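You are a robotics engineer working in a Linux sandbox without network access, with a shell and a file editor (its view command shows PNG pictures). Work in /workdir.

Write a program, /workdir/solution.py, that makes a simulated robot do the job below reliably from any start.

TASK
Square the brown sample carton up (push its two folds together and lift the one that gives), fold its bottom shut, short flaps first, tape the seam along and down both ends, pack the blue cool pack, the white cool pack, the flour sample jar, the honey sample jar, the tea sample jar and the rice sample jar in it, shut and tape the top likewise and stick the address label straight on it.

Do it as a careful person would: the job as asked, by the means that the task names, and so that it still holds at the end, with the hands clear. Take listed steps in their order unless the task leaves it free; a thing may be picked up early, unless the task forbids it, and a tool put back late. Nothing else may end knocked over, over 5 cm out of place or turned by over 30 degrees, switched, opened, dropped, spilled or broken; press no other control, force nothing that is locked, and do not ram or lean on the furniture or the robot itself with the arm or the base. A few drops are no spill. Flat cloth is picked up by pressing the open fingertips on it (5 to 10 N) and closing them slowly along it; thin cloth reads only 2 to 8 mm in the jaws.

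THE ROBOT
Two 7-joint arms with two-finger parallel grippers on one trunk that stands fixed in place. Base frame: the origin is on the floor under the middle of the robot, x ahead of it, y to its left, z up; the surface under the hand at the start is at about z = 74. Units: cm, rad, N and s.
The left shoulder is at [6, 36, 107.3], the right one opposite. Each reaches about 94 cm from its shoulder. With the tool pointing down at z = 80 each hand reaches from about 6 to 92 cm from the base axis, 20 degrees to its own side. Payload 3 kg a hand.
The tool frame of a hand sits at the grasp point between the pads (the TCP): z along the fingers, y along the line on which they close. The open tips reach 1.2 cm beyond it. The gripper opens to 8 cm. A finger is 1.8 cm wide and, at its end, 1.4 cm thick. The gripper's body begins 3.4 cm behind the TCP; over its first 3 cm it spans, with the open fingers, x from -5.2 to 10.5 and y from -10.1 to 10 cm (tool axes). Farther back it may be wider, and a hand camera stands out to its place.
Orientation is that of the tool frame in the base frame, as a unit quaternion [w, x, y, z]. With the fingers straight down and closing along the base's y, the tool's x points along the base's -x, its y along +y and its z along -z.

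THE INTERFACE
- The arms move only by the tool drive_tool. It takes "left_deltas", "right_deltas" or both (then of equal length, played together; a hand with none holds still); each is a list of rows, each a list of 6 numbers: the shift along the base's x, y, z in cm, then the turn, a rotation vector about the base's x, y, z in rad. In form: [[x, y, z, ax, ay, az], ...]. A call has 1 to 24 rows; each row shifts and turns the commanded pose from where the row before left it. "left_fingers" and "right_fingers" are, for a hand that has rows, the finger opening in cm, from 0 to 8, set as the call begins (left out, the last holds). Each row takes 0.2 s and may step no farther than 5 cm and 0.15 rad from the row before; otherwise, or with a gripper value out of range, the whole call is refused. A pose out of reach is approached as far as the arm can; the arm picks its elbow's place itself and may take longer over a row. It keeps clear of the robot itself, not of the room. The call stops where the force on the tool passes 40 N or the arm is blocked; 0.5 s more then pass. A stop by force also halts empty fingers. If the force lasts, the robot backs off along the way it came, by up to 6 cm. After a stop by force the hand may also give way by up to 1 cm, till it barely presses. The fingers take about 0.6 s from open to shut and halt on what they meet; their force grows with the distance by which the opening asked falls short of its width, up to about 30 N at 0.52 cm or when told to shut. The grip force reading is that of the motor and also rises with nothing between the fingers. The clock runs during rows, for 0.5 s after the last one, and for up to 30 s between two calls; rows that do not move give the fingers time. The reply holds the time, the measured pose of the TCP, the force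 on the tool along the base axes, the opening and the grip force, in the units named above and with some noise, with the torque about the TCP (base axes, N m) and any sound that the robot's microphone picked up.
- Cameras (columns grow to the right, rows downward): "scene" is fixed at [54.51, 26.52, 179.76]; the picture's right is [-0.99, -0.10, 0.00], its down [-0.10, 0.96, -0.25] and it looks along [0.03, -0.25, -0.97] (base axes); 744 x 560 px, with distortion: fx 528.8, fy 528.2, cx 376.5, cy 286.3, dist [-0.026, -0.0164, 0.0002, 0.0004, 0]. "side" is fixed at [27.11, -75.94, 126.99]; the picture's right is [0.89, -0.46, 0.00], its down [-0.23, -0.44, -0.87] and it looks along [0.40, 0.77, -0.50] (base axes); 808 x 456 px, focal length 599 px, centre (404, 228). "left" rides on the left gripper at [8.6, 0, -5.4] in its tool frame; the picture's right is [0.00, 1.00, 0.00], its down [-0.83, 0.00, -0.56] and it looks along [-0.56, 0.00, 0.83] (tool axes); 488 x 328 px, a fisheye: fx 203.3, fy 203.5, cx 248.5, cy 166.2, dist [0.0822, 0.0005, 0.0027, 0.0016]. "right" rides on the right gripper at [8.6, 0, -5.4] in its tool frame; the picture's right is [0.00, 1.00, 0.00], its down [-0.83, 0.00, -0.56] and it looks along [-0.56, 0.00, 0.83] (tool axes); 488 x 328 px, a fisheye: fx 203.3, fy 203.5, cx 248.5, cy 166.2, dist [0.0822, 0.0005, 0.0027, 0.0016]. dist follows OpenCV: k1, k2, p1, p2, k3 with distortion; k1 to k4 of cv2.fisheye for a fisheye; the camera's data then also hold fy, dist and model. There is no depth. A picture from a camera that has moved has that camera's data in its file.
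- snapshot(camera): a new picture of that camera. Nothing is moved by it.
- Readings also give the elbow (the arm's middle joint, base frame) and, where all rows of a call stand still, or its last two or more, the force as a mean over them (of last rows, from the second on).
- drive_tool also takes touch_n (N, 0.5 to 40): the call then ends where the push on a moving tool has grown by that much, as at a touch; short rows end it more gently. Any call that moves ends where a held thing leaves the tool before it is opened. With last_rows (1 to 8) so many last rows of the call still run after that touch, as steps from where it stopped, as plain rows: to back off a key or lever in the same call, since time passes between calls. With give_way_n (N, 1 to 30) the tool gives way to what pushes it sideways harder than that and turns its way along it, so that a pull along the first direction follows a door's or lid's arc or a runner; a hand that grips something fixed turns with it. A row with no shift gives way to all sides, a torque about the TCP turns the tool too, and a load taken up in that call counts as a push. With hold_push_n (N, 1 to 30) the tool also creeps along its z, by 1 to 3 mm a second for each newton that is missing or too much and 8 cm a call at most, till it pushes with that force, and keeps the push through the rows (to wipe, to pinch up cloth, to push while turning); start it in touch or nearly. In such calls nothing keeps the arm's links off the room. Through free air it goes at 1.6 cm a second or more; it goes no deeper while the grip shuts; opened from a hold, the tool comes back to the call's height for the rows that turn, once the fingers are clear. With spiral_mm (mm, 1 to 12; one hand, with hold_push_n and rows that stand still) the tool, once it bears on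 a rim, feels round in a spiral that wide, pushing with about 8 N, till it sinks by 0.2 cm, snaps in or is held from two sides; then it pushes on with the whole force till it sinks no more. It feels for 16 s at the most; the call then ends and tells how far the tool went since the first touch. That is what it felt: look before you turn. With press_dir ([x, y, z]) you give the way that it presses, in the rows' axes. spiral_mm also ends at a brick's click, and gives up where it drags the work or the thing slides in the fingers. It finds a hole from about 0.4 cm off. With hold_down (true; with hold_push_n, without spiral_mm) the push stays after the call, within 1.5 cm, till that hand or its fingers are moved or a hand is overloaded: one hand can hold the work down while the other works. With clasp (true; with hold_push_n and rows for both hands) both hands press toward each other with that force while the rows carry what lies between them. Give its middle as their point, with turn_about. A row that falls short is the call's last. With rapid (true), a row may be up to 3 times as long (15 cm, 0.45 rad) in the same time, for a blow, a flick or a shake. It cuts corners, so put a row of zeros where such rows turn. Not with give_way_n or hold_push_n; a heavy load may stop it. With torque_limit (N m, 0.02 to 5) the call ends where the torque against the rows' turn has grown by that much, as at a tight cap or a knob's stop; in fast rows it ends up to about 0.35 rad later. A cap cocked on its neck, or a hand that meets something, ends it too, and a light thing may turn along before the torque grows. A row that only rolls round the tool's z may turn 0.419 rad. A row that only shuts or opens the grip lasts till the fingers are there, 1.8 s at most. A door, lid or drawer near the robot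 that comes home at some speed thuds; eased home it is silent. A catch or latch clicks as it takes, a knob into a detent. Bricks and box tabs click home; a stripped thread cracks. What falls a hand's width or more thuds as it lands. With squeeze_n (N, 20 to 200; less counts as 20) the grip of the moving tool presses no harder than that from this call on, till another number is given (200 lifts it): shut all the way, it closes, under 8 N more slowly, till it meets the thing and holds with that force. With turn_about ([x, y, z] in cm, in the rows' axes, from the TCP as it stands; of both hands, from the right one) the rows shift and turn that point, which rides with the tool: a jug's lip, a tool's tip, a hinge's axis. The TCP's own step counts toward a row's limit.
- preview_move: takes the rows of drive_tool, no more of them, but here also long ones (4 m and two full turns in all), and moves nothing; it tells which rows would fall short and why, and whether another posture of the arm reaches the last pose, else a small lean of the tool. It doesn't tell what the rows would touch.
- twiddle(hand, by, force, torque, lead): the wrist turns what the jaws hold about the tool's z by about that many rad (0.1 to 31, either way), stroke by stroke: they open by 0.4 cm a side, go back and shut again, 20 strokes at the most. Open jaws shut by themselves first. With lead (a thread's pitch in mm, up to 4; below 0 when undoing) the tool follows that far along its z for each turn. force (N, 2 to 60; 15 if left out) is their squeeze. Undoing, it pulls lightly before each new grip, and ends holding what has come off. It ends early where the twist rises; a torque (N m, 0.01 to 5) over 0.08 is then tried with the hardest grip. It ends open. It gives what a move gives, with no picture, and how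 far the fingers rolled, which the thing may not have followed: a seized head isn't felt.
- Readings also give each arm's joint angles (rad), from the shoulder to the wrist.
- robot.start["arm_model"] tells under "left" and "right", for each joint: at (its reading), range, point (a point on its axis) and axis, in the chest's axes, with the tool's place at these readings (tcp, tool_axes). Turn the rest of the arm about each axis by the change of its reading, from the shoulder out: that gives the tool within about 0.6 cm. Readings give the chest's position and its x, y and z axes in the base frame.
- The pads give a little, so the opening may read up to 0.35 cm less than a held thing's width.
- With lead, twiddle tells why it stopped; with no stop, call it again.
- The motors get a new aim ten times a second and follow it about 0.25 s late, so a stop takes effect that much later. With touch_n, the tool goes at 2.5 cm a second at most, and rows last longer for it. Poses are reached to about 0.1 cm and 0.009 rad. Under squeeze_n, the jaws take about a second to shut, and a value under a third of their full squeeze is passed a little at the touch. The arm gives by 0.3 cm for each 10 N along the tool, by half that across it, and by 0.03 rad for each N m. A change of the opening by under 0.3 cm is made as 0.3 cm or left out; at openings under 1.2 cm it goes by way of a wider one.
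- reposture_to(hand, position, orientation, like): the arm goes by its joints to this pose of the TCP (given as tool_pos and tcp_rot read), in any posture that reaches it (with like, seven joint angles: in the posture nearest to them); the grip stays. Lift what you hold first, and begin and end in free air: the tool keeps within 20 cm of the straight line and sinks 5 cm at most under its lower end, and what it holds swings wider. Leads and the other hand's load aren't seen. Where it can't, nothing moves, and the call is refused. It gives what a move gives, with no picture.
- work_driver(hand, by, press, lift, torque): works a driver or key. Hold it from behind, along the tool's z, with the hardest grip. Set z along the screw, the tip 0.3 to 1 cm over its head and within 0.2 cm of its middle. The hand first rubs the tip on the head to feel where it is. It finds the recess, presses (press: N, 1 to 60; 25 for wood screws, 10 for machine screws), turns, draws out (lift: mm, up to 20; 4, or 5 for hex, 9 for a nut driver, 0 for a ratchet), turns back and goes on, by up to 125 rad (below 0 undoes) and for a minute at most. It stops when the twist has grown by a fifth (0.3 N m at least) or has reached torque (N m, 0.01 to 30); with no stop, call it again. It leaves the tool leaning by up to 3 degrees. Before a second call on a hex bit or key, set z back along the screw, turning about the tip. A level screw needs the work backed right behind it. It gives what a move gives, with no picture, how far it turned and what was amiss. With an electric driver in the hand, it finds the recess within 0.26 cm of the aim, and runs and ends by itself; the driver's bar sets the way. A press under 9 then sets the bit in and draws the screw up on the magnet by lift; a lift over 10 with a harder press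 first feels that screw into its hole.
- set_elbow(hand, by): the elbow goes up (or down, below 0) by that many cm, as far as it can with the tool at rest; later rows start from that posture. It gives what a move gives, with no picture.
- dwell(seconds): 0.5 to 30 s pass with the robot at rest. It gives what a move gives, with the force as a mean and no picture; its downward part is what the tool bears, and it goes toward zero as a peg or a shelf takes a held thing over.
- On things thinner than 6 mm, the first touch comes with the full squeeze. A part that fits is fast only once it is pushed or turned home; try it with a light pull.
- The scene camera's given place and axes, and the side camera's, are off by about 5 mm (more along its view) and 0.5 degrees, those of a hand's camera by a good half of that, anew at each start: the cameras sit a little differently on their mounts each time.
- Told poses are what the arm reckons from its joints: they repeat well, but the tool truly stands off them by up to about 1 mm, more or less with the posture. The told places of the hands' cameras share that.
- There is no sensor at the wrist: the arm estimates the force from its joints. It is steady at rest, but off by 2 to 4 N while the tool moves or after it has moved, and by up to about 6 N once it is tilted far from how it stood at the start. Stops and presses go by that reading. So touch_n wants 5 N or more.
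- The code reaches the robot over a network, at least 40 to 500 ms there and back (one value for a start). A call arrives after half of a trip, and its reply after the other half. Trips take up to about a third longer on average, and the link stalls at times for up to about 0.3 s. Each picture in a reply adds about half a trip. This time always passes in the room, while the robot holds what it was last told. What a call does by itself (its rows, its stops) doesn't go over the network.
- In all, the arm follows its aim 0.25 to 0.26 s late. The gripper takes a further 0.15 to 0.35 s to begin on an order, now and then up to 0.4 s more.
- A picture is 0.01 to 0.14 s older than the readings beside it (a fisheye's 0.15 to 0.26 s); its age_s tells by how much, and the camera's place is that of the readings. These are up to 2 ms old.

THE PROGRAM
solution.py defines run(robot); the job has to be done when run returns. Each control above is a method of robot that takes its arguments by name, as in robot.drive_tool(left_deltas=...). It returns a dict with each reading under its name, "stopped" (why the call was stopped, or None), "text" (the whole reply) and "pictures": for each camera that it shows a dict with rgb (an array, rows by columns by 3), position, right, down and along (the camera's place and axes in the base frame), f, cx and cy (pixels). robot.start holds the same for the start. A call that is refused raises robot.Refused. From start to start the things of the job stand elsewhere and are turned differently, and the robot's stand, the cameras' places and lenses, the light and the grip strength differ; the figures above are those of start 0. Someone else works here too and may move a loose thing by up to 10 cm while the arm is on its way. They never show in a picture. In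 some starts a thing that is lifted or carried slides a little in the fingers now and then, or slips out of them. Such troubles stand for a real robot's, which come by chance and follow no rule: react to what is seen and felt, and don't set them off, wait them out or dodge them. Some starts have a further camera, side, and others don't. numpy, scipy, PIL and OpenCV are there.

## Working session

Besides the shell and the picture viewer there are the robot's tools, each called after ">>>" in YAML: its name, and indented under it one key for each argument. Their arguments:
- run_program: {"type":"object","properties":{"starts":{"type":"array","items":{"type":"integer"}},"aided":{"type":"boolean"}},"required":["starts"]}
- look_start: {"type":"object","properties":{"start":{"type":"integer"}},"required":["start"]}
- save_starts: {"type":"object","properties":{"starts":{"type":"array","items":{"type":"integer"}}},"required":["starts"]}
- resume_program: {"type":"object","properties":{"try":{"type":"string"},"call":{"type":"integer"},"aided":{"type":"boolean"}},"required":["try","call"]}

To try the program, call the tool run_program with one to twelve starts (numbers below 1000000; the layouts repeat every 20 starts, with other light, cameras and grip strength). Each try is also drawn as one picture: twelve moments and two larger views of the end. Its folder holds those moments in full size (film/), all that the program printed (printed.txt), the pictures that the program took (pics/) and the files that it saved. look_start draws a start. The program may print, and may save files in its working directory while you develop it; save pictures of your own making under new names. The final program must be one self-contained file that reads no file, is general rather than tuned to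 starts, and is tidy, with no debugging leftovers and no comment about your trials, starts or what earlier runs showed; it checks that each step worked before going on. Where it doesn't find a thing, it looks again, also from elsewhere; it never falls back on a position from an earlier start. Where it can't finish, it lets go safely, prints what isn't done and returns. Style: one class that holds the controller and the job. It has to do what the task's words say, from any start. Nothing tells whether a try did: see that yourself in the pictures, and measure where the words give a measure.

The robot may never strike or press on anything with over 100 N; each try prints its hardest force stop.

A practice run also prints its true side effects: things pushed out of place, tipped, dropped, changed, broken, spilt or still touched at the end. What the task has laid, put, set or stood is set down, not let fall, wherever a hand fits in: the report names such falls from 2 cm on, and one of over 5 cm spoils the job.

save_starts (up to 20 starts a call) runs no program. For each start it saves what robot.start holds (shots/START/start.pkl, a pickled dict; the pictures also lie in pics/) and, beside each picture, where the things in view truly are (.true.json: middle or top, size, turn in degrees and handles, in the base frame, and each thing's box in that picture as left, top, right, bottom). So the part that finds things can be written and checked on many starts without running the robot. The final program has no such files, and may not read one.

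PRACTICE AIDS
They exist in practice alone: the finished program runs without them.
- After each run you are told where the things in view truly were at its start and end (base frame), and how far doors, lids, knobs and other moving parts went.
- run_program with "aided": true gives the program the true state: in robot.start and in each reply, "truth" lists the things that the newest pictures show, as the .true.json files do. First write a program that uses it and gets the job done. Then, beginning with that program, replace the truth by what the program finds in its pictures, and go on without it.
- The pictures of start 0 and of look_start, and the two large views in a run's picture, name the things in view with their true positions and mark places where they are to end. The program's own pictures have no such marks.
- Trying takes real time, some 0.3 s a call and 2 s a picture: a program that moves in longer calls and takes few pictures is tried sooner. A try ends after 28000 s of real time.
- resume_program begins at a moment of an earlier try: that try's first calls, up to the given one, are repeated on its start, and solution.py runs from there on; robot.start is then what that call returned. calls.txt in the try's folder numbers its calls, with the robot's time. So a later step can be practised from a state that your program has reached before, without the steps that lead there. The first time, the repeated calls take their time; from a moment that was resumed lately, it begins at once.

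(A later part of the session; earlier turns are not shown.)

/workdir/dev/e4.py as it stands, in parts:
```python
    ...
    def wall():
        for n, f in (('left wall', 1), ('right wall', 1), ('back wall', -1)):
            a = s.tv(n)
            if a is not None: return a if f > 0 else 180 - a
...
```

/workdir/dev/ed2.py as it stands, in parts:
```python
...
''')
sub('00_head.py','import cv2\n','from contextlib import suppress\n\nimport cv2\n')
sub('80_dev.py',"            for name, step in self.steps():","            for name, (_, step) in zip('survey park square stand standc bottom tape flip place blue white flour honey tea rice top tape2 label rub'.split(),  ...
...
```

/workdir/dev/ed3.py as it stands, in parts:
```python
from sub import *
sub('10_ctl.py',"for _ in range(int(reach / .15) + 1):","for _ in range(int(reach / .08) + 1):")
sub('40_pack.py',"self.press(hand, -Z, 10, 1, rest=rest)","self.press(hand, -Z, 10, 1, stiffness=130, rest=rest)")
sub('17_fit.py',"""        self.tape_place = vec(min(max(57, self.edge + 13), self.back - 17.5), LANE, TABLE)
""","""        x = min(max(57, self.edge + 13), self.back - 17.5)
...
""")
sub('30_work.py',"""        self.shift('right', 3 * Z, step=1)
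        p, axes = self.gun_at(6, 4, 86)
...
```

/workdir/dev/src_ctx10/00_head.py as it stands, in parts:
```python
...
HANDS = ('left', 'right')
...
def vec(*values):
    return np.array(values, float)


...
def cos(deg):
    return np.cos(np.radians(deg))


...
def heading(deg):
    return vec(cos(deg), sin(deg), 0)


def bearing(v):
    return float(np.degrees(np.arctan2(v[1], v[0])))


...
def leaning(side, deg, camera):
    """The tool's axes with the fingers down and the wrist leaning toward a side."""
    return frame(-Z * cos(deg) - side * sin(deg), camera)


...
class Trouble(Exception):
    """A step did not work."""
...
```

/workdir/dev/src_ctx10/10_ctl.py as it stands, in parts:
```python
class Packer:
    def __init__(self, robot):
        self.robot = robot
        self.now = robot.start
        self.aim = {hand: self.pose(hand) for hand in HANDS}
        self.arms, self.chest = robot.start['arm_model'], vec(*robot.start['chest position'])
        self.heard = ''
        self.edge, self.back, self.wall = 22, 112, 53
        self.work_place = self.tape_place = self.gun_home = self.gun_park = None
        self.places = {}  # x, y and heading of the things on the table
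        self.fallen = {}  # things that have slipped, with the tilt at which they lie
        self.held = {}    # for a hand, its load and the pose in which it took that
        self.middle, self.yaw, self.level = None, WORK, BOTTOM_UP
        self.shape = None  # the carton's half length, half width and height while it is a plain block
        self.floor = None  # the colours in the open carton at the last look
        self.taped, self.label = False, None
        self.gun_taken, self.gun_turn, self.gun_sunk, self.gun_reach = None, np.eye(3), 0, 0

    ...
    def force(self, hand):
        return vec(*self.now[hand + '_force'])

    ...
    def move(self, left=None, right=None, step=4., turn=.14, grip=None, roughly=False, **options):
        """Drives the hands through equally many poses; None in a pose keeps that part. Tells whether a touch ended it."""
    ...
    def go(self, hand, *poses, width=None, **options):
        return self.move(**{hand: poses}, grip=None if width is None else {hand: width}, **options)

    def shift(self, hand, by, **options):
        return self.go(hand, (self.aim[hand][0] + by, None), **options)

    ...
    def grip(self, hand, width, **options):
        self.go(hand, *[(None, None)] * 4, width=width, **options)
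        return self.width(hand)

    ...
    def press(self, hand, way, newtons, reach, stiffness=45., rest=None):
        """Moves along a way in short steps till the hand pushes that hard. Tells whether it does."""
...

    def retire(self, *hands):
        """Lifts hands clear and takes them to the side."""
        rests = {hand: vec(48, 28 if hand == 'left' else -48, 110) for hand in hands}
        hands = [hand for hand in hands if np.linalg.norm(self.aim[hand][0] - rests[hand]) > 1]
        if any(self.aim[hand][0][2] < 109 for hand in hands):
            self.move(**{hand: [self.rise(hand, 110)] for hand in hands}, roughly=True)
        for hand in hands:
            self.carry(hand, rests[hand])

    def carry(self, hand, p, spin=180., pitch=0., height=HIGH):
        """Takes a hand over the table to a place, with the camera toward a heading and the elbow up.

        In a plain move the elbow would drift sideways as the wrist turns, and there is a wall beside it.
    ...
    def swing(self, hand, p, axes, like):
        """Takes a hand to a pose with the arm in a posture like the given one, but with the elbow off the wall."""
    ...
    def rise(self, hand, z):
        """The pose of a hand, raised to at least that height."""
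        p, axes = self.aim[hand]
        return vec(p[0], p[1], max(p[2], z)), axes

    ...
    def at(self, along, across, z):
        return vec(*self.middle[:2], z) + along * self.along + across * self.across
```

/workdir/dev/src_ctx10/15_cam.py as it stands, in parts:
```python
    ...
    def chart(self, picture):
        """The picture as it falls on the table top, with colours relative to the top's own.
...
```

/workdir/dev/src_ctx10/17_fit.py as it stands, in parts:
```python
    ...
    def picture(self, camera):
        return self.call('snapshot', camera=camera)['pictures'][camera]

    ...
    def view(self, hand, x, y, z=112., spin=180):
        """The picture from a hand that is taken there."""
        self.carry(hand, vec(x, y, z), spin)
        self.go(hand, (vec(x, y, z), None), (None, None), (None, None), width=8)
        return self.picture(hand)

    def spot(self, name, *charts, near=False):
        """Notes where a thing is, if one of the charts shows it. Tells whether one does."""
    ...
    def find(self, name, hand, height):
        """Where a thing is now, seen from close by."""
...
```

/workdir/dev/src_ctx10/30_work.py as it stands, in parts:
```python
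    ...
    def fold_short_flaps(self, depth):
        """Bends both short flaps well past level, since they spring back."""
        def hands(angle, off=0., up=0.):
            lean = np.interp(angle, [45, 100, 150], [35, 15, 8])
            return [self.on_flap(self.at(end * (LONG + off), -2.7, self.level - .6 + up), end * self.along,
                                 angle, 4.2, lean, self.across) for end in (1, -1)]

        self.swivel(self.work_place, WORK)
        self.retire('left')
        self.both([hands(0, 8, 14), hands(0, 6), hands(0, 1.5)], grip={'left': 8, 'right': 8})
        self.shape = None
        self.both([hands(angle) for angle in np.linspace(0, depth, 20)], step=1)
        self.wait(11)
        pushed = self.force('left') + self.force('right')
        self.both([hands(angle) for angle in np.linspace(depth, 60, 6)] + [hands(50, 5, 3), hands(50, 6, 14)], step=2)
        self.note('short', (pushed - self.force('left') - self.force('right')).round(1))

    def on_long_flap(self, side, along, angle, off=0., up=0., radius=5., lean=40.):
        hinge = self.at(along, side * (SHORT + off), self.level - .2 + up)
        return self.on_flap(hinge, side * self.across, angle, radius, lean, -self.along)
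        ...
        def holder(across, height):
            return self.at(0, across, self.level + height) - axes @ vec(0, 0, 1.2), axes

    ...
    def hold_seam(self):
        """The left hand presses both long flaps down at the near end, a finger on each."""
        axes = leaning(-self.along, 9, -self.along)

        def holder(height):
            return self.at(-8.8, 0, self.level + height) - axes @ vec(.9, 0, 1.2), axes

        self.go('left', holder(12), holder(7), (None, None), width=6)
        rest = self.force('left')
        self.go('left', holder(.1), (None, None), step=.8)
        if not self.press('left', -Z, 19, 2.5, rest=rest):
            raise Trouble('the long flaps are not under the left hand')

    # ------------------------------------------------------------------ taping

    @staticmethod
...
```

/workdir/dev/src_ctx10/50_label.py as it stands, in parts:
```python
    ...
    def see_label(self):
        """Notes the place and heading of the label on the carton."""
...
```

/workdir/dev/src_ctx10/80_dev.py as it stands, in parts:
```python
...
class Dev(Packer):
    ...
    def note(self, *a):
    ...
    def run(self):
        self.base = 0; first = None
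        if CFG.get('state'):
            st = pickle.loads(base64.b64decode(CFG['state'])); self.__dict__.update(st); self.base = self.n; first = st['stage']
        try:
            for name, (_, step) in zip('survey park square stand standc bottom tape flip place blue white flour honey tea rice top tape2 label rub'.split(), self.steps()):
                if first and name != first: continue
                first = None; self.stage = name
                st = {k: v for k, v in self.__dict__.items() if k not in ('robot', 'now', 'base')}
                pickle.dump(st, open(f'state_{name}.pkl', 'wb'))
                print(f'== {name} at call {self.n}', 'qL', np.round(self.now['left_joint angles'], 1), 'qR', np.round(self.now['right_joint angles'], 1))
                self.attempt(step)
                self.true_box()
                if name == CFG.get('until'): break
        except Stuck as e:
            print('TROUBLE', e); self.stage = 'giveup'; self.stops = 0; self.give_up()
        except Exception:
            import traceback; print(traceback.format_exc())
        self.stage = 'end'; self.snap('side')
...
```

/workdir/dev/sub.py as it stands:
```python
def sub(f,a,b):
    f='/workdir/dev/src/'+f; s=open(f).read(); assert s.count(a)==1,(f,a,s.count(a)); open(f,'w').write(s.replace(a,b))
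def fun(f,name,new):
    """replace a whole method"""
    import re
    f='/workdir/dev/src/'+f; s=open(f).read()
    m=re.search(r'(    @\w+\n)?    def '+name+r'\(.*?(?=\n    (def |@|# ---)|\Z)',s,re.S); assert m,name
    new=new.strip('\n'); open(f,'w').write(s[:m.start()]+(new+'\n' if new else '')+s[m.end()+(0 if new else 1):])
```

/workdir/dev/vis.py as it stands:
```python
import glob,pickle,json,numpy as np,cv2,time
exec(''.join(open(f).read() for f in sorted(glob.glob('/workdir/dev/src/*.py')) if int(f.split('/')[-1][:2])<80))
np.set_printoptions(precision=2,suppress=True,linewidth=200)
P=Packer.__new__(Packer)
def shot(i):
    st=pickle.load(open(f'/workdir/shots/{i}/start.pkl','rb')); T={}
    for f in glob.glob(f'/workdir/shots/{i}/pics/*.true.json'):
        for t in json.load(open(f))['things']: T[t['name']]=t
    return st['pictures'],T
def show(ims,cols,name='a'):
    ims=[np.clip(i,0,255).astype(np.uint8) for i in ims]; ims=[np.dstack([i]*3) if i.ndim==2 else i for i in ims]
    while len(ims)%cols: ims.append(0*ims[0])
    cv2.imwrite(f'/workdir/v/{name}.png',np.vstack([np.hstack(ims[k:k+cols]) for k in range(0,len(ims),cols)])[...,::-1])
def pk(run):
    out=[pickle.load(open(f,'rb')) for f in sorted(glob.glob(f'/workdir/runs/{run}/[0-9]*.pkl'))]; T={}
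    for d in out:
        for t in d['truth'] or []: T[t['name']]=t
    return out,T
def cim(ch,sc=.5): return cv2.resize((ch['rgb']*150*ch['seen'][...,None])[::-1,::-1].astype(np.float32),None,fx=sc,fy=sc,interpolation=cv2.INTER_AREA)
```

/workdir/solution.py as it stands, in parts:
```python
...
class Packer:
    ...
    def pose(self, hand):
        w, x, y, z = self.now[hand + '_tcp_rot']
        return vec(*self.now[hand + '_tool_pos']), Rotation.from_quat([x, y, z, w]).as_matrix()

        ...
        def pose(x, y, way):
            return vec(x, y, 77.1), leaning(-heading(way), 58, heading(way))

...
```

```bash
cd /workdir/dev; cat src_ctx9/50_label.py | sed -n 1,45p; ./lf 061_start116 label 200 | sed -E 's/ C\[.*t90//; s/ (ft|kt|lt|rt)=90//g' | sed -n '1,32p'; cat t7.py
```

```text
    # ------------------------------------------------------------------ labelling

    def take_label(self):
        """Pinches the label's free end, lifting it meanwhile, and peels it off the feeder."""
        self.retire(*HANDS)
        x, y, yaw = self.find('label', 'left', 102)
        way = heading(yaw)
        axes = leaning(-way, 52, heading(yaw + 90))
        fingers = axes[:, 2]
        p = vec(x, y, 81.5) - 3.05 * way - 1.2 * fingers
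        self.swing('left', p - 5 * fingers + 12 * Z, axes, like=[0, .5, .4, 2.3, -2.3, .7, 1])
        self.go('left', (p - 5 * fingers, axes), (p - 3 * fingers, axes), width=4)
        self.go('left', (p, axes), step=1)
        self.go('left', (p + 1.4 * Z, axes), *[(None, None)] * 4, step=.7, width=0)
        self.held['left'] = 'label', p, axes
        self.shift('left', 2 * Z - way, step=.4)
        self.shift('left', 15 * Z - 5 * way, step=1)
        self.picture('left')

    def lay_label(self):
        """Sets the label's far end on the carton and lowers the rest till it sticks, then draws the fingers off."""
        axes = leaning(-self.along, 45, self.across)

        def holding(along, height):
            return self.at(along, 4.2, self.level + height) - 1.2 * axes[:, 2], axes

        self.take_label()
        self.go('left', holding(-.1, 14), holding(-.1, 9), step=3, turn=.1)
        self.go('left', holding(-.6, 7.5), holding(-2.2, 6), holding(-3.1, 4.5), holding(-3.6, 3.2), holding(-3.8, 2.6),
                step=.4)
        self.grip('left', 1.5)
        del self.held['left']
        self.go('left', holding(-6.8, 4), step=.3)
        self.go('left', holding(-8, 12))

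    def rub_label(self):
        """Presses the label on with the fingertips, spot by spot; a stroke would drag the carton along."""
        axes = frame(-Z, -self.along)

        def dab(along, height):
            return self.at(along, 4.2, self.level + 1.2 + height), axes

        self.go('left', dab(0, 8), dab(0, 1), (None, None), width=1)
        rest = self.force('left')
        self.go('left', dab(0, .1), (None, None), step=.5)
== label at call 521 qL [ 0.2 -0.4  0.   2.4  0.   1.1  0.2] qR [-0.3 -0.4  0.   2.4 -0.   1.1 -0.3]
522 L[61.9,21.6,106.1] F[-1,1,0] w8.0 R[48.0,-48.0,110.0] F[1,0,-1] w8.0
523 L[62.0,21.5,101.9] F[-2,0,0] w8.0
   note spot label 0.68 [65.5 21.6  0.2] None err [-0.7  0.1  0.2] 
525 L[57.6,21.5,97.4] F[-2,-1,0] w8.0 R[48.0,-48.0,110.0] F[0,1,-1] w8.0
526 L[59.1,21.6,84.0] F[0,-1,2] w4.0
527 L[61.5,21.6,82.1] F[-2,0,2] w4.0
   MOVED address label [67.  21.5 81.5] -> [67.4 21.5 82.6] yaw -90.0 tilt 0
528 L[61.5,21.5,84.0] F[-6,0,10] w0.0g41
   MOVED address label [67.4 21.5 82.6] -> [66.2 21.5 83.3] yaw -90.0 tilt 17
529 L[60.5,21.6,85.5] F[-2,-1,0] w0.0g41
   MOVED address label [66.2 21.5 83.3] -> [59.9 21.6 96.1] yaw -90.0 tilt 49
530 L[55.5,21.6,100.6] F[-2,0,0] w0.0g41
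   MOVED address label [59.9 21.6 96.1] -> [ 58.3 -15.3  89.4] yaw -70.0 tilt 56
531 L[54.7,-16.6,94.4] F[-3,-2,2] w0.0g41
   MOVED address label [ 58.3 -15.3  89.4] -> [ 56.7 -15.9  86. ] yaw -70.0 tilt 3
532 L[51.3,-17.7,88.0] F[0,3,0] w0.0g40
533 L[51.2,-17.7,88.0] F[-3,1,-1] w1.5
   MOVED address label [ 56.4 -15.9  85.8] -> [ 53.5 -17.   86.5] yaw -68.0 tilt 21
534 L[48.5,-18.8,89.5] F[-3,0,0] w1.5
   MOVED address label [ 53.5 -17.   86.5] -> [ 50.8 -18.   92.1] yaw -69.0 tilt 52
535 L[47.4,-19.2,97.4] F[-1,0,1] w1.5
   MOVED address label [ 50.8 -18.   92.1] -> [ 50.5 -18.  104.5] yaw -69.0 tilt 56
536 L[47.3,-19.2,110.0] F[-2,0,2] w1.5
   MOVED address label [ 50.5 -18.  104.5] -> [ 46.8  29.1 103.9] yaw 35.0 tilt 73
537 L[48.0,28.0,110.0] F[-2,-1,2] w1.5 R[48.0,-48.0,110.0] F[1,1,-1] w8.0
   MOVED address label [ 46.8  29.1 103.9] -> [ 47.6  27.5 103.6] yaw 0.0 tilt 88
538 L[48.0,28.0,110.0] F[-2,0,2] w1.5 R[41.0,-25.8,108.5] F[2,0,0] w8.0
539 R[41.1,-25.8,108.6] F[2,0,0] w8.0
541 L[48.0,28.0,110.0] F[-1,0,1] w1.5 R[73.0,-14.2,108.6] F[2,2,1] w8.0
542 R[73.0,-14.3,108.6] F[2,3,0] w8.0
   note carton 0.68 [ 0.2  -0.38  0.34] true [ 0.  -0.4  0. ]
from vis import *
st=pickle.load(open('/workdir/shots/0/start.pkl','rb')); P.arms=st['arm_model']; P.chest=vec(*st['chest position'])
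print(np.array(P.arms['left']['range']).T)
low,high=np.array(P.arms['left']['range']).T+[[.06],[-.06]]
def ik(p,axes,like,wall,w=.2):
    def misfit(j):
        tcp,tool,out=P.arm('left',j); return np.r_[tcp-p,30*Rotation.from_matrix(tool@axes.T).as_rotvec(),w*(j-like),max(out+4-wall,0)]
    j=optimize.least_squares(misfit,np.clip(like,low,high),bounds=(low,high),max_nfev=60).x
    return j,np.linalg.norm(misfit(j)[:6]),P.arm('left',j)[2]
for i in range(20):
    pics,T=shot(i); t=T['address label']; yaw=t['yaw']+90; way=heading(yaw); c=vec(*t['centre'])-.75*way
    out=f"{i} {c[:2].round(0)} yaw {yaw:.0f}"
    for side,likes in ((90,([0,.5,.4,2.3,-2.3,.7,1],[0,.5,-.4,2.3,2.3,.7,-3])),(-90,([0,.5,-.4,2.3,2.3,.7,-1],[0,.5,.4,2.3,-2.3,.7,-2.1]))):
        axes=leaning(-way,52,heading(yaw+side)); f=axes[:,2]; p=c-3.05*way-1.2*f
        for like in likes:
            j,e,o=ik(p-5*f+12*Z,axes,vec(*like),99); j2,e2,o2=ik(p,axes,j,99,.05)
            out+=f" | {side} e{max(e,e2):.1f} out{o:.0f},{o2:.0f} q5 {j[4]:.1f} q6 {j[5]:.1f} q7 {j[6]:.1f}"
    print(out)
```

```bash
cd /workdir/dev; cat > ed4.py <<'EOF'
from sub import *
fun('50_label.py','take_label','''
    def take_label(self):
        """Pinches the label's free end, lifting it meanwhile, and peels it off the feeder.

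        The hand's camera is on the side that keeps the elbow off the wall.
        """
        self.retire(*HANDS)
        x, y, _ = self.find('label', 'left', 102)
        seen = [self.places['label'] for spin in (0, 180)
                if self.spot('label', self.chart(self.view('left', x - 3 * cos(spin), y, 102, spin)), near=True)]
        x, y, yaw = np.mean(seen or [self.places['label']], axis=0)
        self.note('spot', 'label', 1, vec(x, y, yaw), None)
        way, side = heading(yaw), 1 if yaw > bearing(vec(x - 6, y - 36)) else -1
        axes = leaning(-way, 52, heading(yaw + 90 * side))
        fingers = axes[:, 2]
        p = vec(x, y, 81.5) - 3.25 * way - 1.2 * fingers
        self.carry('left', p, 180 - 90 * side)
        self.swing('left', p - 5 * fingers + 12 * Z, axes, like=[0, .5, .4 * side, 2.3, -2.3 * side, .7, side])
        self.go('left', (p - 5 * fingers, axes), (p - 3 * fingers, axes), width=4)
        self.go('left', (p, axes), step=1)
        self.go('left', (p + 1.4 * Z, axes), *[(None, None)] * 4, step=.7, width=0)
        self.held['left'], self.label_side = ('label', p, axes), side
        self.shift('left', 2 * Z - way, step=.4)
        self.shift('left', 15 * Z - 5 * way, step=1)
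        if self.spot('label', self.chart(self.view('left', x - 12, y, 110)), near=True):
            del self.held['left']
            raise Trouble('the label is still on the feeder')
''')
fun('50_label.py','lay_label','''
    def lay_label(self):
        """Sets the label's far end on the carton, where the right hand presses it on; then the left draws off it."""
        def holding(along, height):
            return self.at(along, 4, self.level + height) - 1.2 * axes[:, 2], axes

        def pressing(height):
            return self.at(4.3, 4, self.level + 1.4 + height), leaning(self.along, 22, self.along)

        if not self.label_side:
            self.take_label()
        axes = leaning(-self.along, 45, self.label_side * self.across)
        self.grip('left', 0)
        self.retire(*HANDS)
        self.swing('left', *holding(-.1, 16), like=[-.6, .4, 0, 2, -1.2, .8, -1.4 + 1.57 * self.label_side])
        self.carry('right', pressing(0)[0] + 12 * self.along, self.yaw + 360)
        self.go('left', holding(-.1, 9), step=3)
        self.held.pop('left', None)
        self.go('left', holding(-.6, 7.5), holding(-2.2, 6), holding(-3.1, 4.5), holding(-3.6, 3.2), holding(-3.8, 2.6),
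                step=.4)
        self.go('right', (pressing(8)[0] + 4 * self.along, pressing(8)[1]), pressing(2), (None, None), width=0, step=2)
        rest = self.force('right')
        self.go('right', pressing(.3), (None, None), step=.4)
        self.press('right', -Z, 10, 1.2, rest=rest)
        self.grip('left', 1.5)
        self.go('left', holding(-6.8, 4), step=.3)
        self.go('left', holding(-8, 12))
        self.go('right', pressing(2), step=.5)
        self.go('right', (pressing(8)[0] + 8 * self.along, None))
        self.see_label()
''')
sub('00_head.py',"self.taped, self.label = False, None","self.taped, self.label_side, self.label = False, 0, None")
sub('17_fit.py',"(None, None), (None, None), width=8)\n        return self.picture(hand)","(None, None), (None, None), width=None if hand in self.held else 8)\n        return self.picture(hand)")
fun('10_ctl.py','retire','''
    def retire(self, *hands):
        """Lifts hands clear and takes them to the side."""
        rests = {hand: vec(48, 28 if hand == 'left' else -48, 110) for hand in hands}
        hands = [hand for hand in HANDS[::-1] if hand in rests and np.linalg.norm(self.aim[hand][0] - rests[hand]) > 1]
        if any(self.aim[hand][0][2] < 109 for hand in hands):
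            self.move(**{hand: [self.rise(hand, 110)] for hand in hands}, roughly=True)
        if hands and np.linalg.norm(self.aim['left'][0] - self.aim['right'][0]) < 22:
            self.shift('right', -18 * Y, roughly=True)
        for hand in hands:
            self.carry(hand, rests[hand])
''')
EOF
python3 ed4.py; grep -n "label_side" src/*.py | head; sed -i "s/self.__dict__.update(st); self.base/self.__dict__.update(st); self.base/" src/80_dev.py; ./b notruth budget=200 from=061_start114:label
```

```text
src/50_label.py:23:        self.held['left'], self.label_side = ('label', p, axes), side
src/50_label.py:38:        if not self.label_side:
src/50_label.py:40:        axes = leaning(-self.along, 45, self.label_side * self.across)
src/50_label.py:43:        self.swing('left', *holding(-.1, 16), like=[-.6, .4, 0, 2, -1.2, .8, -1.4 + 1.57 * self.label_side])
resume 061_start114 call 527Traceback (most recent call last):
  File "/workdir/dev/ed4.py", line 61, in <module>
    sub('00_head.py',"self.taped, self.label = False, None","self.taped, self.label_side, self.label = False, 0, None")
    ~~~^^^^^^^^^^^^^^^^^^^^^^^^^^^^^^^^^^^^^^^^^^^^^^^^^^^^^^^^^^^^^^^^^^^^^^^^^^^^^^^^^^^^^^^^^^^^^^^^^^^^^^^^^^^^^^^^
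  File "/workdir/dev/sub.py", line 2, in sub
    f='/workdir/dev/src/'+f; s=open(f).read(); assert s.count(a)==1,(f,a,s.count(a)); open(f,'w').write(s.replace(a,b))
                                                      ^^^^^^^^^^^^^
AssertionError: ('/workdir/dev/src/00_head.py', 'self.taped, self.label = False, None', 0)
```

>>> resume_program:
  try: "061_start114"
  call: 527
  aided: true

```text
start 114: the program ran to its end; ended at 983 s after 1 calls; force stops 0; side effects: none; picture: runs/063_start114/film.png
truly, at the start (base frame, cm): brown sample carton middle [57.4, -4.8, 74.2], turned -75.0 degrees; blue cool pack middle [37.0, 25.8, 75.2], turned 110.0 degrees; brown sample carton inside top [53.1, -5.9, 82.8], turned -75.0 degrees; white cool pack middle [58.1, 35.1, 75.2], turned 52.0 degrees; flour sample jar middle [35.1, 7.3, 76.0], turned -38.0 degrees; honey sample jar middle [51.8, 24.7, 76.0], turned 35.0 degrees; tea sample jar middle [45.0, 16.7, 76.0], turned -22.0 degrees; rice sample jar middle [42.4, 39.9, 76.0], turned -35.0 degrees; address label middle [67.6, 21.3, 81.5], turned -121.0 degrees; brown sample carton left bottom flap middle [47.8, -3.7, 74.9], turned to 0.0 degrees (shut 90.0, open 0.0); brown sample carton front bottom flap middle [48.3, -7.2, 74.2], turned to 0.0 degrees (shut 90.0, open 0.0); brown sample carton left wall middle [56.5, -1.4, 74.9], turned to 2.0 degrees (shut 90.0, open 0.0); brown sample carton back bottom flap middle [52.7, -23.6, 75.2], turned to 0.0 degrees (shut 90.0, open 0.0); brown sample carton left top flap middle [65.2, 0.9, 74.9], turned to 0.0 degrees (shut 90.0, open 0.0); brown sample carton front top flap middle [66.5, -2.4, 74.2], turned to 0.0 degrees (shut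 90.0, open 0.0); brown sample carton back wall middle [61.8, -21.2, 75.2], turned to 178.0 degrees (shut 90.0, open 0.0)
truly, at the end (base frame, cm): brown sample carton middle [54.1, -11.8, 79.2], turned 21.0 degrees; address label middle [67.6, 21.3, 81.5], turned -121.0 degrees; red tape gun middle [54.6, -46.3, 76.9], turned -1.0 degrees; brown sample carton left top flap middle [49.9, -22.6, 83.9], turned to 89.9 degrees (shut 90.0, open 0.0); brown sample carton back top flap middle [59.0, -24.0, 84.3], turned to 90.1 degrees (shut 90.0, open 0.0); brown sample carton back wall middle [60.5, -28.0, 79.2], turned to 90.8 degrees (shut 90.0, open 0.0); brown sample carton left wall middle [45.9, -24.2, 79.2], turned to 89.2 degrees (shut 90.0, open 0.0); label feeder middle [69.8, 19.9, 77.7], turned -121.0 degrees; brown sample carton front top flap middle [55.7, -15.9, 84.3], turned to 90.2 degrees (shut 90.0, open 0.0); brown sample carton right top flap middle [64.7, -17.2, 83.9], turned to 89.9 degrees (shut 90.0, open 0.0)
truly, parts that move: brown sample carton left bottom flap turns from 90 (shut) to 0 (open) degrees: 0 at the start, 0 to 0 on the way, 0 at the end; brown sample carton front bottom flap turns from 90 (shut) to 0 (open) degrees: 0 at the start, 0 to 0 on the way, 0 at the end; brown sample carton left wall turns from 90 (shut) to 0 (open) degrees: 2 at the start, 2 to 89.2 on the way, 89.2 at the end; brown sample carton back bottom flap turns from 90 (shut) to 0 (open) degrees: 0 at the start, 0 to 0 on the way, 0 at the end; brown sample carton left top flap turns from 90 (shut) to 0 (open) degrees: 0 at the start, 0 to 89.9 on the way, 89.9 at the end; brown sample carton front top flap turns from 90 (shut) to 0 (open) degrees: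 0 at the start, 0 to 90.2 on the way, 90.2 at the end; brown sample carton back wall turns from 90 (shut) to 0 (open) degrees: 178 at the start, 90.8 to 178 on the way, 90.8 at the end; brown sample carton back top flap turns from 90 (shut) to 0 (open) degrees: 90.1 at the start, 90.1 to 90.1 on the way, 90.1 at the end
```

```bash
cd /workdir/dev; grep -n "self.taped, self.label" src/*.py; python3 - <<'EOF'
s=open('ed4.py').read()
s='from sub import *\n'+s[s.index("sub('00_head.py'"):].replace("sub('00_head.py'","sub('10_ctl.py'")
exec(s)
EOF
./b notruth budget=200 from=061_start114:label && grep -c label_side ../solution.py
```

```text
src/10_ctl.py:16:        self.taped, self.label = False, None
resume 061_start114 call 527
5
```

>>> resume_program:
  try: "061_start114"
  call: 527
  aided: true

```text
start 114: the program ran to its end; ended at 1153 s after 80 calls; force stops 0; side effects: none; picture: runs/064_start114/film.png
truly, at the start (base frame, cm): brown sample carton middle [57.4, -4.8, 74.2], turned -75.0 degrees; blue cool pack middle [37.0, 25.8, 75.2], turned 110.0 degrees; brown sample carton inside top [53.1, -5.9, 82.8], turned -75.0 degrees; white cool pack middle [58.1, 35.1, 75.2], turned 52.0 degrees; flour sample jar middle [35.1, 7.3, 76.0], turned -38.0 degrees; honey sample jar middle [51.8, 24.7, 76.0], turned 35.0 degrees; tea sample jar middle [45.0, 16.7, 76.0], turned -22.0 degrees; rice sample jar middle [42.4, 39.9, 76.0], turned -35.0 degrees; address label middle [67.6, 21.3, 81.5], turned -121.0 degrees; brown sample carton left bottom flap middle [47.8, -3.7, 74.9], turned to 0.0 degrees (shut 90.0, open 0.0); brown sample carton front bottom flap middle [48.3, -7.2, 74.2], turned to 0.0 degrees (shut 90.0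, open 0.0); brown sample carton left wall middle [56.5, -1.4, 74.9], turned to 2.0 degrees (shut 90.0, open 0.0); brown sample carton back bottom flap middle [52.7, -23.6, 75.2], turned to 0.0 degrees (shut 90.0, open 0.0); brown sample carton left top flap middle [65.2, 0.9, 74.9], turned to 0.0 degrees (shut 90.0, open 0.0); brown sample carton front top flap middle [66.5, -2.4, 74.2], turned to 0.0 degrees (shut 90.0, open 0.0); brown sample carton back wall middle [61.8, -21.2, 75.2], turned to 178.0 degrees (shut 90.0, open 0.0)
truly, at the end (base frame, cm): brown sample carton middle [54.1, -11.9, 79.2], turned 21.0 degrees; address label middle [55.7, -16.2, 84.5], turned -70.0 degrees; red tape gun middle [54.6, -46.3, 76.9], turned -1.0 degrees; brown sample carton left top flap middle [49.9, -22.7, 83.9], turned to 89.9 degrees (shut 90.0, open 0.0); brown sample carton back top flap middle [58.9, -24.0, 84.3], turned to 89.8 degrees (shut 90.0, open 0.0); brown sample carton back wall middle [60.4, -28.1, 79.2], turned to 90.8 degrees (shut 90.0, open 0.0); brown sample carton left wall middle [45.9, -24.3, 79.2], turned to 89.2 degrees (shut 90.0, open 0.0); label feeder middle [69.8, 19.9, 77.7], turned -121.0 degrees; brown sample carton front top flap middle [55.6, -15.9, 84.3], turned to 90.1 degrees (shut 90.0, open 0.0); brown sample carton right top flap middle [64.6, -17.2, 83.9], turned to 89.9 degrees (shut 90.0, open 0.0)
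truly, parts that move: brown sample carton left bottom flap turns from 90 (shut) to 0 (open) degrees: 0 at the start, 0 to 0 on the way, 0 at the end; brown sample carton front bottom flap turns from 90 (shut) to 0 (open) degrees: 0 at the start, 0 to 0 on the way, 0 at the end; brown sample carton left wall turns from 90 (shut) to 0 (open) degrees: 2 at the start, 2 to 89.2 on the way, 89.2 at the end; brown sample carton back bottom flap turns from 90 (shut) to 0 (open) degrees: 0 at the start, 0 to 0 on the way, 0 at the end; brown sample carton left top flap turns from 90 (shut) to 0 (open) degrees: 0 at the start, 0 to 89.9 on the way, 89.9 at the end; brown sample carton front top flap turns from 90 (shut) to 0 (open) degrees: 0 at the start, 0 to 90.2 on the way, 90.1 at the end; brown sample carton back wall turns from 90 (shut) to 0 (open) degrees: 178 at the start, 90.8 to 178 on the way, 90.8 at the end; brown sample carton back top flap turns from 90 (shut) to 0 (open) degrees: 90.1 at the start, 89.8 to 90.1 on the way, 89.8 at the end
```

```bash
cd /workdir/dev; cat > lq <<'EOF'
#!/bin/bash
# ./lq RUN STAGE [width]: like lf, without the carton's state
/workdir/dev/lf $1 $2 400 | sed -E 's/ C\[[^ ]*//; s/ (ft|kt|lt|rt)=90//g; s/address |sample |cool //' | cut -c1-${3:-150}
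EOF
chmod +x lq; ./lq 064 label; ./lq 064 rub | grep -E 'note|Mishap|TROUB|MOVED'
```

```text
== label at call 527 qL [ 0.2 -0.4 -0.   2.4  0.   1.1  0.2] qR [-0.3 -0.4  0.   2.4  0.   1.1 -0.3]
528 L[62.5,21.7,106.0] F[1,1,0] w8.0 R[48.0,-48.0,110.0] F[-2,-1,-1] w8.0
529 L[62.6,21.6,102.0] F[0,1,0] w8.0
   note spot label 0.68 [ 66.6  21.7 -31.4] None err [-0.4  0.  -0.4] 
531 L[62.7,21.6,106.0] F[-1,1,0] w8.0
532 L[63.5,21.7,106.0] F[-1,2,0] w8.0 R[48.0,-48.0,110.0] F[-1,-1,-2] w8.0
533 L[63.6,21.7,102.0] F[0,2,1] w8.0
   note spot label 0.63 [ 67.   21.8 -30.3] None err [0.  0.1 0.7] 
535 L[63.6,21.7,105.9] F[0,1,0] w8.0
536 L[69.6,21.7,106.0] F[-1,2,0] w8.0 R[48.0,-48.0,110.0] F[-2,-1,-1] w8.0
537 L[69.6,21.7,101.9] F[0,2,1] w8.0
   note spot label 0.68 [ 66.7  21.7 -31.5] None err [-0.3  0.1 -0.5] 
   note spot label 1 [ 66.8  21.8 -30.9] None err [-0.1  0.1  0.1] 
539 L[69.6,21.7,105.9] F[-1,2,0] w8.0
540 L[63.2,23.9,106.0] F[1,1,2] w8.0 R[48.0,-48.0,110.0] F[-3,-2,0] w8.0
541 L[59.9,25.9,97.3] F[3,1,5] w8.0 R[48.0,-48.0,110.0] F[-2,-2,0] w8.0
542 L[61.2,25.2,84.0] F[2,3,5] w4.0
543 L[63.2,23.9,82.2] F[0,2,5] w4.0
   MOVED label [67.6 21.3 81.5] -> [67.9 21.1 82.7] yaw -121.0 tilt 0
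544 L[63.2,24.0,83.9] F[0,3,8] w0.0g41
   MOVED label [67.9 21.1 82.7] -> [67.  21.7 83.5] yaw -121.0 tilt 20
545 L[62.3,24.5,85.7] F[3,2,3] w0.0g42
   MOVED label [67.  21.7 83.5] -> [61.5 24.9 96.4] yaw -121.0 tilt 49
546 L[58.0,27.0,100.6] F[2,3,4] w0.0g41
   MOVED label [61.5 24.9 96.4] -> [ 61.6  24.9 101.8] yaw -121.0 tilt 49
547 L[58.1,27.1,106.0] F[1,2,2] w0.0g41
   MOVED label [ 61.6  24.9 101.8] -> [ 54.9  21.7 104. ] yaw 180.0 tilt 89
548 L[54.8,21.8,110.0] F[0,0,-1] w0.0g41 R[48.0,-48.0,110.0] F[-2,0,0] w8.0
549 L[54.8,21.8,110.0] F[0,0,-1] w0.0g41
   note spot label 0.3 [ 66.3  21.7 -30.6] None err [11.4 -0.7 59.4] 
551 L[54.8,21.8,110.0] F[0,1,-1] w0.0g41
   MOVED label [ 54.9  21.7 104. ] -> [ 48.   27.9 104. ] yaw 180.0 tilt 89
552 L[48.0,28.0,110.0] F[0,0,0] w0.0g41 R[48.0,-48.0,110.0] F[-2,0,0] w8.0
   MOVED label [ 48.   27.9 104. ] -> [ 58.2 -15.3  96.8] yaw -70.0 tilt 55
553 L[54.8,-16.6,101.4] F[2,1,2] w0.0g41 R[48.0,-48.0,110.0] F[-2,0,-1] w8.0
554 L[54.8,-16.6,101.4] F[2,2,1] w0.0g40 R[70.9,-10.6,106.0] F[-1,0,0] w8.0
   MOVED label [ 58.2 -15.3  96.8] -> [ 58.  -15.3  89.7] yaw -70.0 tilt 56
555 L[54.7,-16.5,94.4] F[2,1,4] w0.0g41
   MOVED label [ 58.  -15.3  89.7] -> [ 56.3 -15.9  86.2] yaw -70.0 tilt 8
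556 L[51.3,-17.7,88.0] F[4,0,3] w0.0g41
557 R[59.7,-14.9,88.1] F[-1,-2,0] w0.0g32
558 R[59.7,-14.8,86.4] F[0,-2,0] w0.0g32
559 R[59.7,-14.8,86.1] F[-1,-2,0] w0.0g32
560 R[59.7,-14.8,86.0] F[-1,-2,1] w0.0g32
561 R[59.7,-14.8,86.0] F[-3,-2,7] w0.0g32
562 R[59.7,-14.8,86.0] F[-3,-3,7] w0.0g32
563 R[59.7,-14.8,86.0] F[-4,-3,10] w0.0g32
564 L[51.2,-17.8,88.1] F[2,0,2] w1.5
   MOVED label [ 55.9 -16.   85.9] -> [ 55.7 -16.1  84.6] yaw -70.0 tilt 3
565 L[48.5,-18.8,89.6] F[3,0,1] w1.5
566 L[47.3,-19.2,97.5] F[3,0,1] w1.5
567 R[59.7,-14.8,88.1] F[1,0,-1] w0.0g32
568 R[67.2,-12.1,94.0] F[-2,-1,-1] w0.0g32
569 L[47.3,-19.2,97.6] F[2,-1,3] w1.5 | left hand out of reach,approached as far as the arm can: row 1 (row 1: the arm would meet the other arm; short
570 R[67.2,-30.1,94.0] F[-1,0,-1] w0.0g32
571 L[47.3,-19.2,106.1] F[2,0,1] w1.5
572 L[48.0,28.0,110.0] F[-1,0,1] w1.5 R[67.2,-30.1,94.1] F[-1,-2,-1] w0.0g32
573 R[67.2,-30.1,106.1] F[-2,-1,-1] w0.0g31
574 L[48.0,28.0,110.0] F[1,1,0] w1.5 R[41.0,-25.8,108.6] F[0,-1,0] w0.0g32
575 R[41.0,-25.8,108.6] F[0,-1,0] w8.0
577 L[48.0,28.0,110.0] F[0,1,1] w1.5 R[73.0,-14.2,108.6] F[-2,-1,-1] w8.0
578 R[73.0,-14.2,108.6] F[-2,-1,-1] w8.0
   note carton 0.58 [0.25 0.22 0.9 ]
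580 R[73.0,-14.2,109.9] F[-1,-2,0] w8.0
581 L[48.0,28.0,110.0] F[-1,0,0] w1.5 R[48.0,-48.0,110.0] F[0,0,0] w8.0
   note label 0.76 [0.09 4.04 0.06]
== rub at call 581 qL [ 0.2 -0.4  0.   2.4  0.   1.1  0.2] qR [-0.3 -0.4  0.   2.4  0.   1.1 -0.3]
   note carton 0.57 [0.26 0.09 0.92]
   note label 0.77 [0.1  4.   0.05]
```

```bash
cd /workdir/dev; python3 - <<'EOF'
from sub import *
sub('10_ctl.py',"if hands and np.linalg.norm(","if 'right' in hands and np.linalg.norm(")
sub('50_label.py',"self.along, None))\n        self.see_label()","self.along, None))\n        self.retire(*HANDS)\n        self.see_label()")
EOF
grep -h 'note short' ../runs/061*/log.txt | tr -s ' ' | paste -sd' ' | sed 's/note short//g'; ./lq 061_start112 bottom | head -20; ./lq 061_start112 tape | head -24
```

```text
  [ 1.7 0.7 10.4]   [ 3.3 1.1 11.7]   [-1.3 -2.4 9.9]   [ 3.7 0.7 12.5]   [-1. -3.4 10.7]   [ 1.1 -1. 12.5]   [ 2. 2.4 13.5]   [ 2.1 2. 13. ]   [ 0.2 -2.6 8.3]   [-1. -0.6 10.7]   [ 2.5 -1.1 8.3]   [ 1.5 -0.4 12.5]   [-0.5 0.3 6.2]   [-1.5 0.9 10.5]   [2.2 1.3 7.8]   [-0.3 -1.2 7.4]   [ 1.4 -2. 10.1]   [2.6 0.6 4.8]
== bottom at call 115 qL [ 0.2 -0.4  0.   2.4  0.   1.1  0.2] qR [-0.3 -0.4  0.   2.4 -0.   1.1 -0.3]
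116 L[56.7,-1.0,94.7] F[-2,1,1] w8.0 R[56.7,-38.9,94.8] F[0,1,-2] w8.0
117 L[56.7,-6.0,90.0] F[-2,-2,7] w8.0 R[56.7,-34.0,90.0] F[1,1,4] w8.0 lb=146 rb=144
118 L[56.7,-6.0,89.9] F[-2,-2,6] w8.0 R[56.7,-34.0,89.9] F[0,1,4] w8.0 lb=147 rb=144
119 L[56.7,-0.3,107.6] F[0,0,1] w8.0 R[56.6,-39.7,107.7] F[0,2,-1] w8.0 lb=89 rb=87
   note short [-1.  -3.4 10.7]
120 L[56.7,-0.3,109.9] F[0,0,0] w8.0 lb=89 rb=87
121 L[48.0,28.0,110.0] F[0,0,0] w8.0 R[56.7,-39.7,107.7] F[0,2,-1] w8.0 lb=89 rb=87
122 R[62.7,-20.1,109.0] F[0,1,1] w5.0 lb=89 rb=87
123 R[62.6,-20.0,99.6] F[-2,-1,1] w5.0 lb=89 rb=87
124 R[62.7,-20.1,99.6] F[-2,-1,1] w0.3g39 lb=89 rb=87
125 R[60.0,-28.2,99.6] F[-2,0,0] w0.3g39 lb=89 rb=87
126 R[60.0,-28.2,99.6] F[-2,0,0] w5.0 lb=89 rb=87
127 R[60.0,-28.2,109.0] F[0,0,-1] w5.0 lb=89 rb=87
128 L[51.8,-5.6,95.5] F[-3,1,0] w8.0 R[62.2,-34.4,95.6] F[-1,2,-1] w8.0 lb=89 rb=87
129 L[54.4,-12.3,91.4] F[-3,5,8] w8.0 R[59.9,-27.8,91.3] F[-1,-3,6] w8.0 fb=87 kb=88
130 L[54.4,-12.4,91.3] F[-3,4,7] w8.0 R[59.9,-27.8,91.3] F[0,-2,6] w8.0 fb=88 kb=89
131 L[51.0,-3.4,104.3] F[-1,1,1] w8.0 R[63.0,-36.7,104.4] F[-1,0,-1] w8.0 fb=49 kb=50 lb=89 rb=87
   box off [-0.2 -0.2  0. ] [ 57. -20.]
== tape at call 131 qL [0.6 0.  0.1 2.3 1.  0.4 0.2] qR [-0.1  0.3 -0.1  1.8  0.6  1.5 -0.7]
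== tape at call 131 qL [0.6 0.  0.1 2.3 1.  0.4 0.2] qR [-0.1  0.3 -0.1  1.8  0.6  1.5 -0.7]
132 R[63.1,-36.7,110.1] F[-2,1,-2] w8.0 fb=49 kb=50 lb=89 rb=87
133 L[51.0,-3.4,104.3] F[-1,0,1] w8.0 R[48.0,-48.1,110.1] F[-1,0,1] w8.0 fb=49 kb=50 lb=89 rb=87
134 L[51.0,-3.4,104.3] F[-2,0,1] w8.0 R[60.2,-63.4,106.0] F[-1,1,0] w8.0 fb=49 kb=50 lb=89 rb=87
135 R[60.2,-63.4,100.0] F[0,0,1] w8.0 fb=49 kb=50 lb=89 rb=87
   note spot tape gun 0.57 [ 64.2 -63.4 359.5] None err [ 0.3 -0.1 -0.5] 
137 R[56.8,-66.2,82.0] F[-1,0,1] w6.0 fb=49 kb=50 lb=89 rb=87
138 R[56.7,-66.2,76.9] F[-1,0,1] w6.0 fb=49 kb=50 lb=89 rb=87
139 R[56.7,-66.1,76.9] F[-2,2,5] w2.2g39 G[-3.8,1.7,-0.0]t0 fb=49 kb=50 lb=89 rb=87
141 L[49.4,-22.8,101.2] F[-1,0,0] w6.0 G[-3.8,1.7,-0.0]t0 fb=49 kb=50 lb=89 rb=87
142 L[49.5,-22.9,94.8] F[-2,2,10] w6.0 G[-3.7,1.7,-0.0]t0 fb=83 kb=84 lb=89 rb=89
143 L[49.5,-22.8,94.7] F[-1,1,11] w5.9 G[-3.7,1.7,-0.0]t0 fb=85 kb=85 rb=89
144 L[49.5,-22.8,94.5] F[-2,1,11] w5.9 G[-3.7,1.7,-0.0]t0 fb=87 kb=87
145 L[49.5,-22.8,94.3] F[-1,3,11] w5.9 G[-3.7,1.7,-0.0]t0 fb=89 kb=89
146 L[49.5,-22.8,94.2] F[-1,1,12] w5.9 G[-3.7,1.7,-0.0]t0
147 L[49.5,-22.8,94.2] F[-1,2,14] w5.9 G[-3.7,1.7,-0.0]t0
148 L[49.5,-22.8,94.2] F[-1,2,17] w5.9 G[-3.7,1.7,-0.0]t0
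149 L[49.5,-22.9,94.2] F[-2,2,17] w5.9 G[-3.7,1.7,-0.0]t0
150 L[49.5,-22.9,94.2] F[-2,2,18] w5.9 G[-3.7,1.7,-0.0]t0
151 L[49.5,-22.9,94.2] F[-2,2,20] w5.9 G[-3.7,1.7,-0.0]t0
152 R[56.7,-66.1,79.9] F[0,1,-5] w2.2g39 G[-3.7,1.7,-0.0]t0
153 R[70.5,-34.2,115.0] F[-4,0,-6] w2.2g39 G[-3.7,1.7,-0.2]t90
154 R[74.0,-13.8,115.0] F[-2,-1,-6] w2.2g38 G[-3.8,1.7,-0.0]t90
   note gauge [ 0.   -0.55  0.12] 0.04
```

```bash
cd /workdir/dev; python3 - <<'EOF'
from sub import *
sub('30_work.py',"""        self.note('short', (pushed - self.force('left') - self.force('right')).round(1))
""","""        self.note('short', (pushed - self.force('left') - self.force('right')).round(1))
        if (pushed - self.force('left') - self.force('right'))[2] < 2:
            raise Trouble('the short flaps were not felt under the hands')
""")
sub('30_work.py',"""            raise Trouble('the long flaps are not under the left hand')
""","""            raise Trouble('the long flaps are not under the left hand')
        if self.pose('left')[0][2] > holder(1.2)[0][2]:
            raise Trouble('the long flaps do not lie flat')
""")
s=open('b').read()
s=s.replace("if 'final' in a: src = src.rstrip() +","if 'final' in a: src = re.sub(r'(?m)^ +self\\.note\\(.*\\n', '', src).rstrip() +").replace('import sys, glob','import re, sys, glob')
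open('b','w').write(s)
EOF
./b final && grep -c note ../solution.py; ./b notruth budget=1300 && tail -3 ../solution.py
```

```text
0
LO = np.array([-2.86, -1.73, -2.86, .1, -2.86, -.58, -3.65]); HI = np.array([2.86, 1.73, 2.86, 3.04, 2.86, 3.12, 2.08])
def run(robot):
    Dev(robot).run()
```

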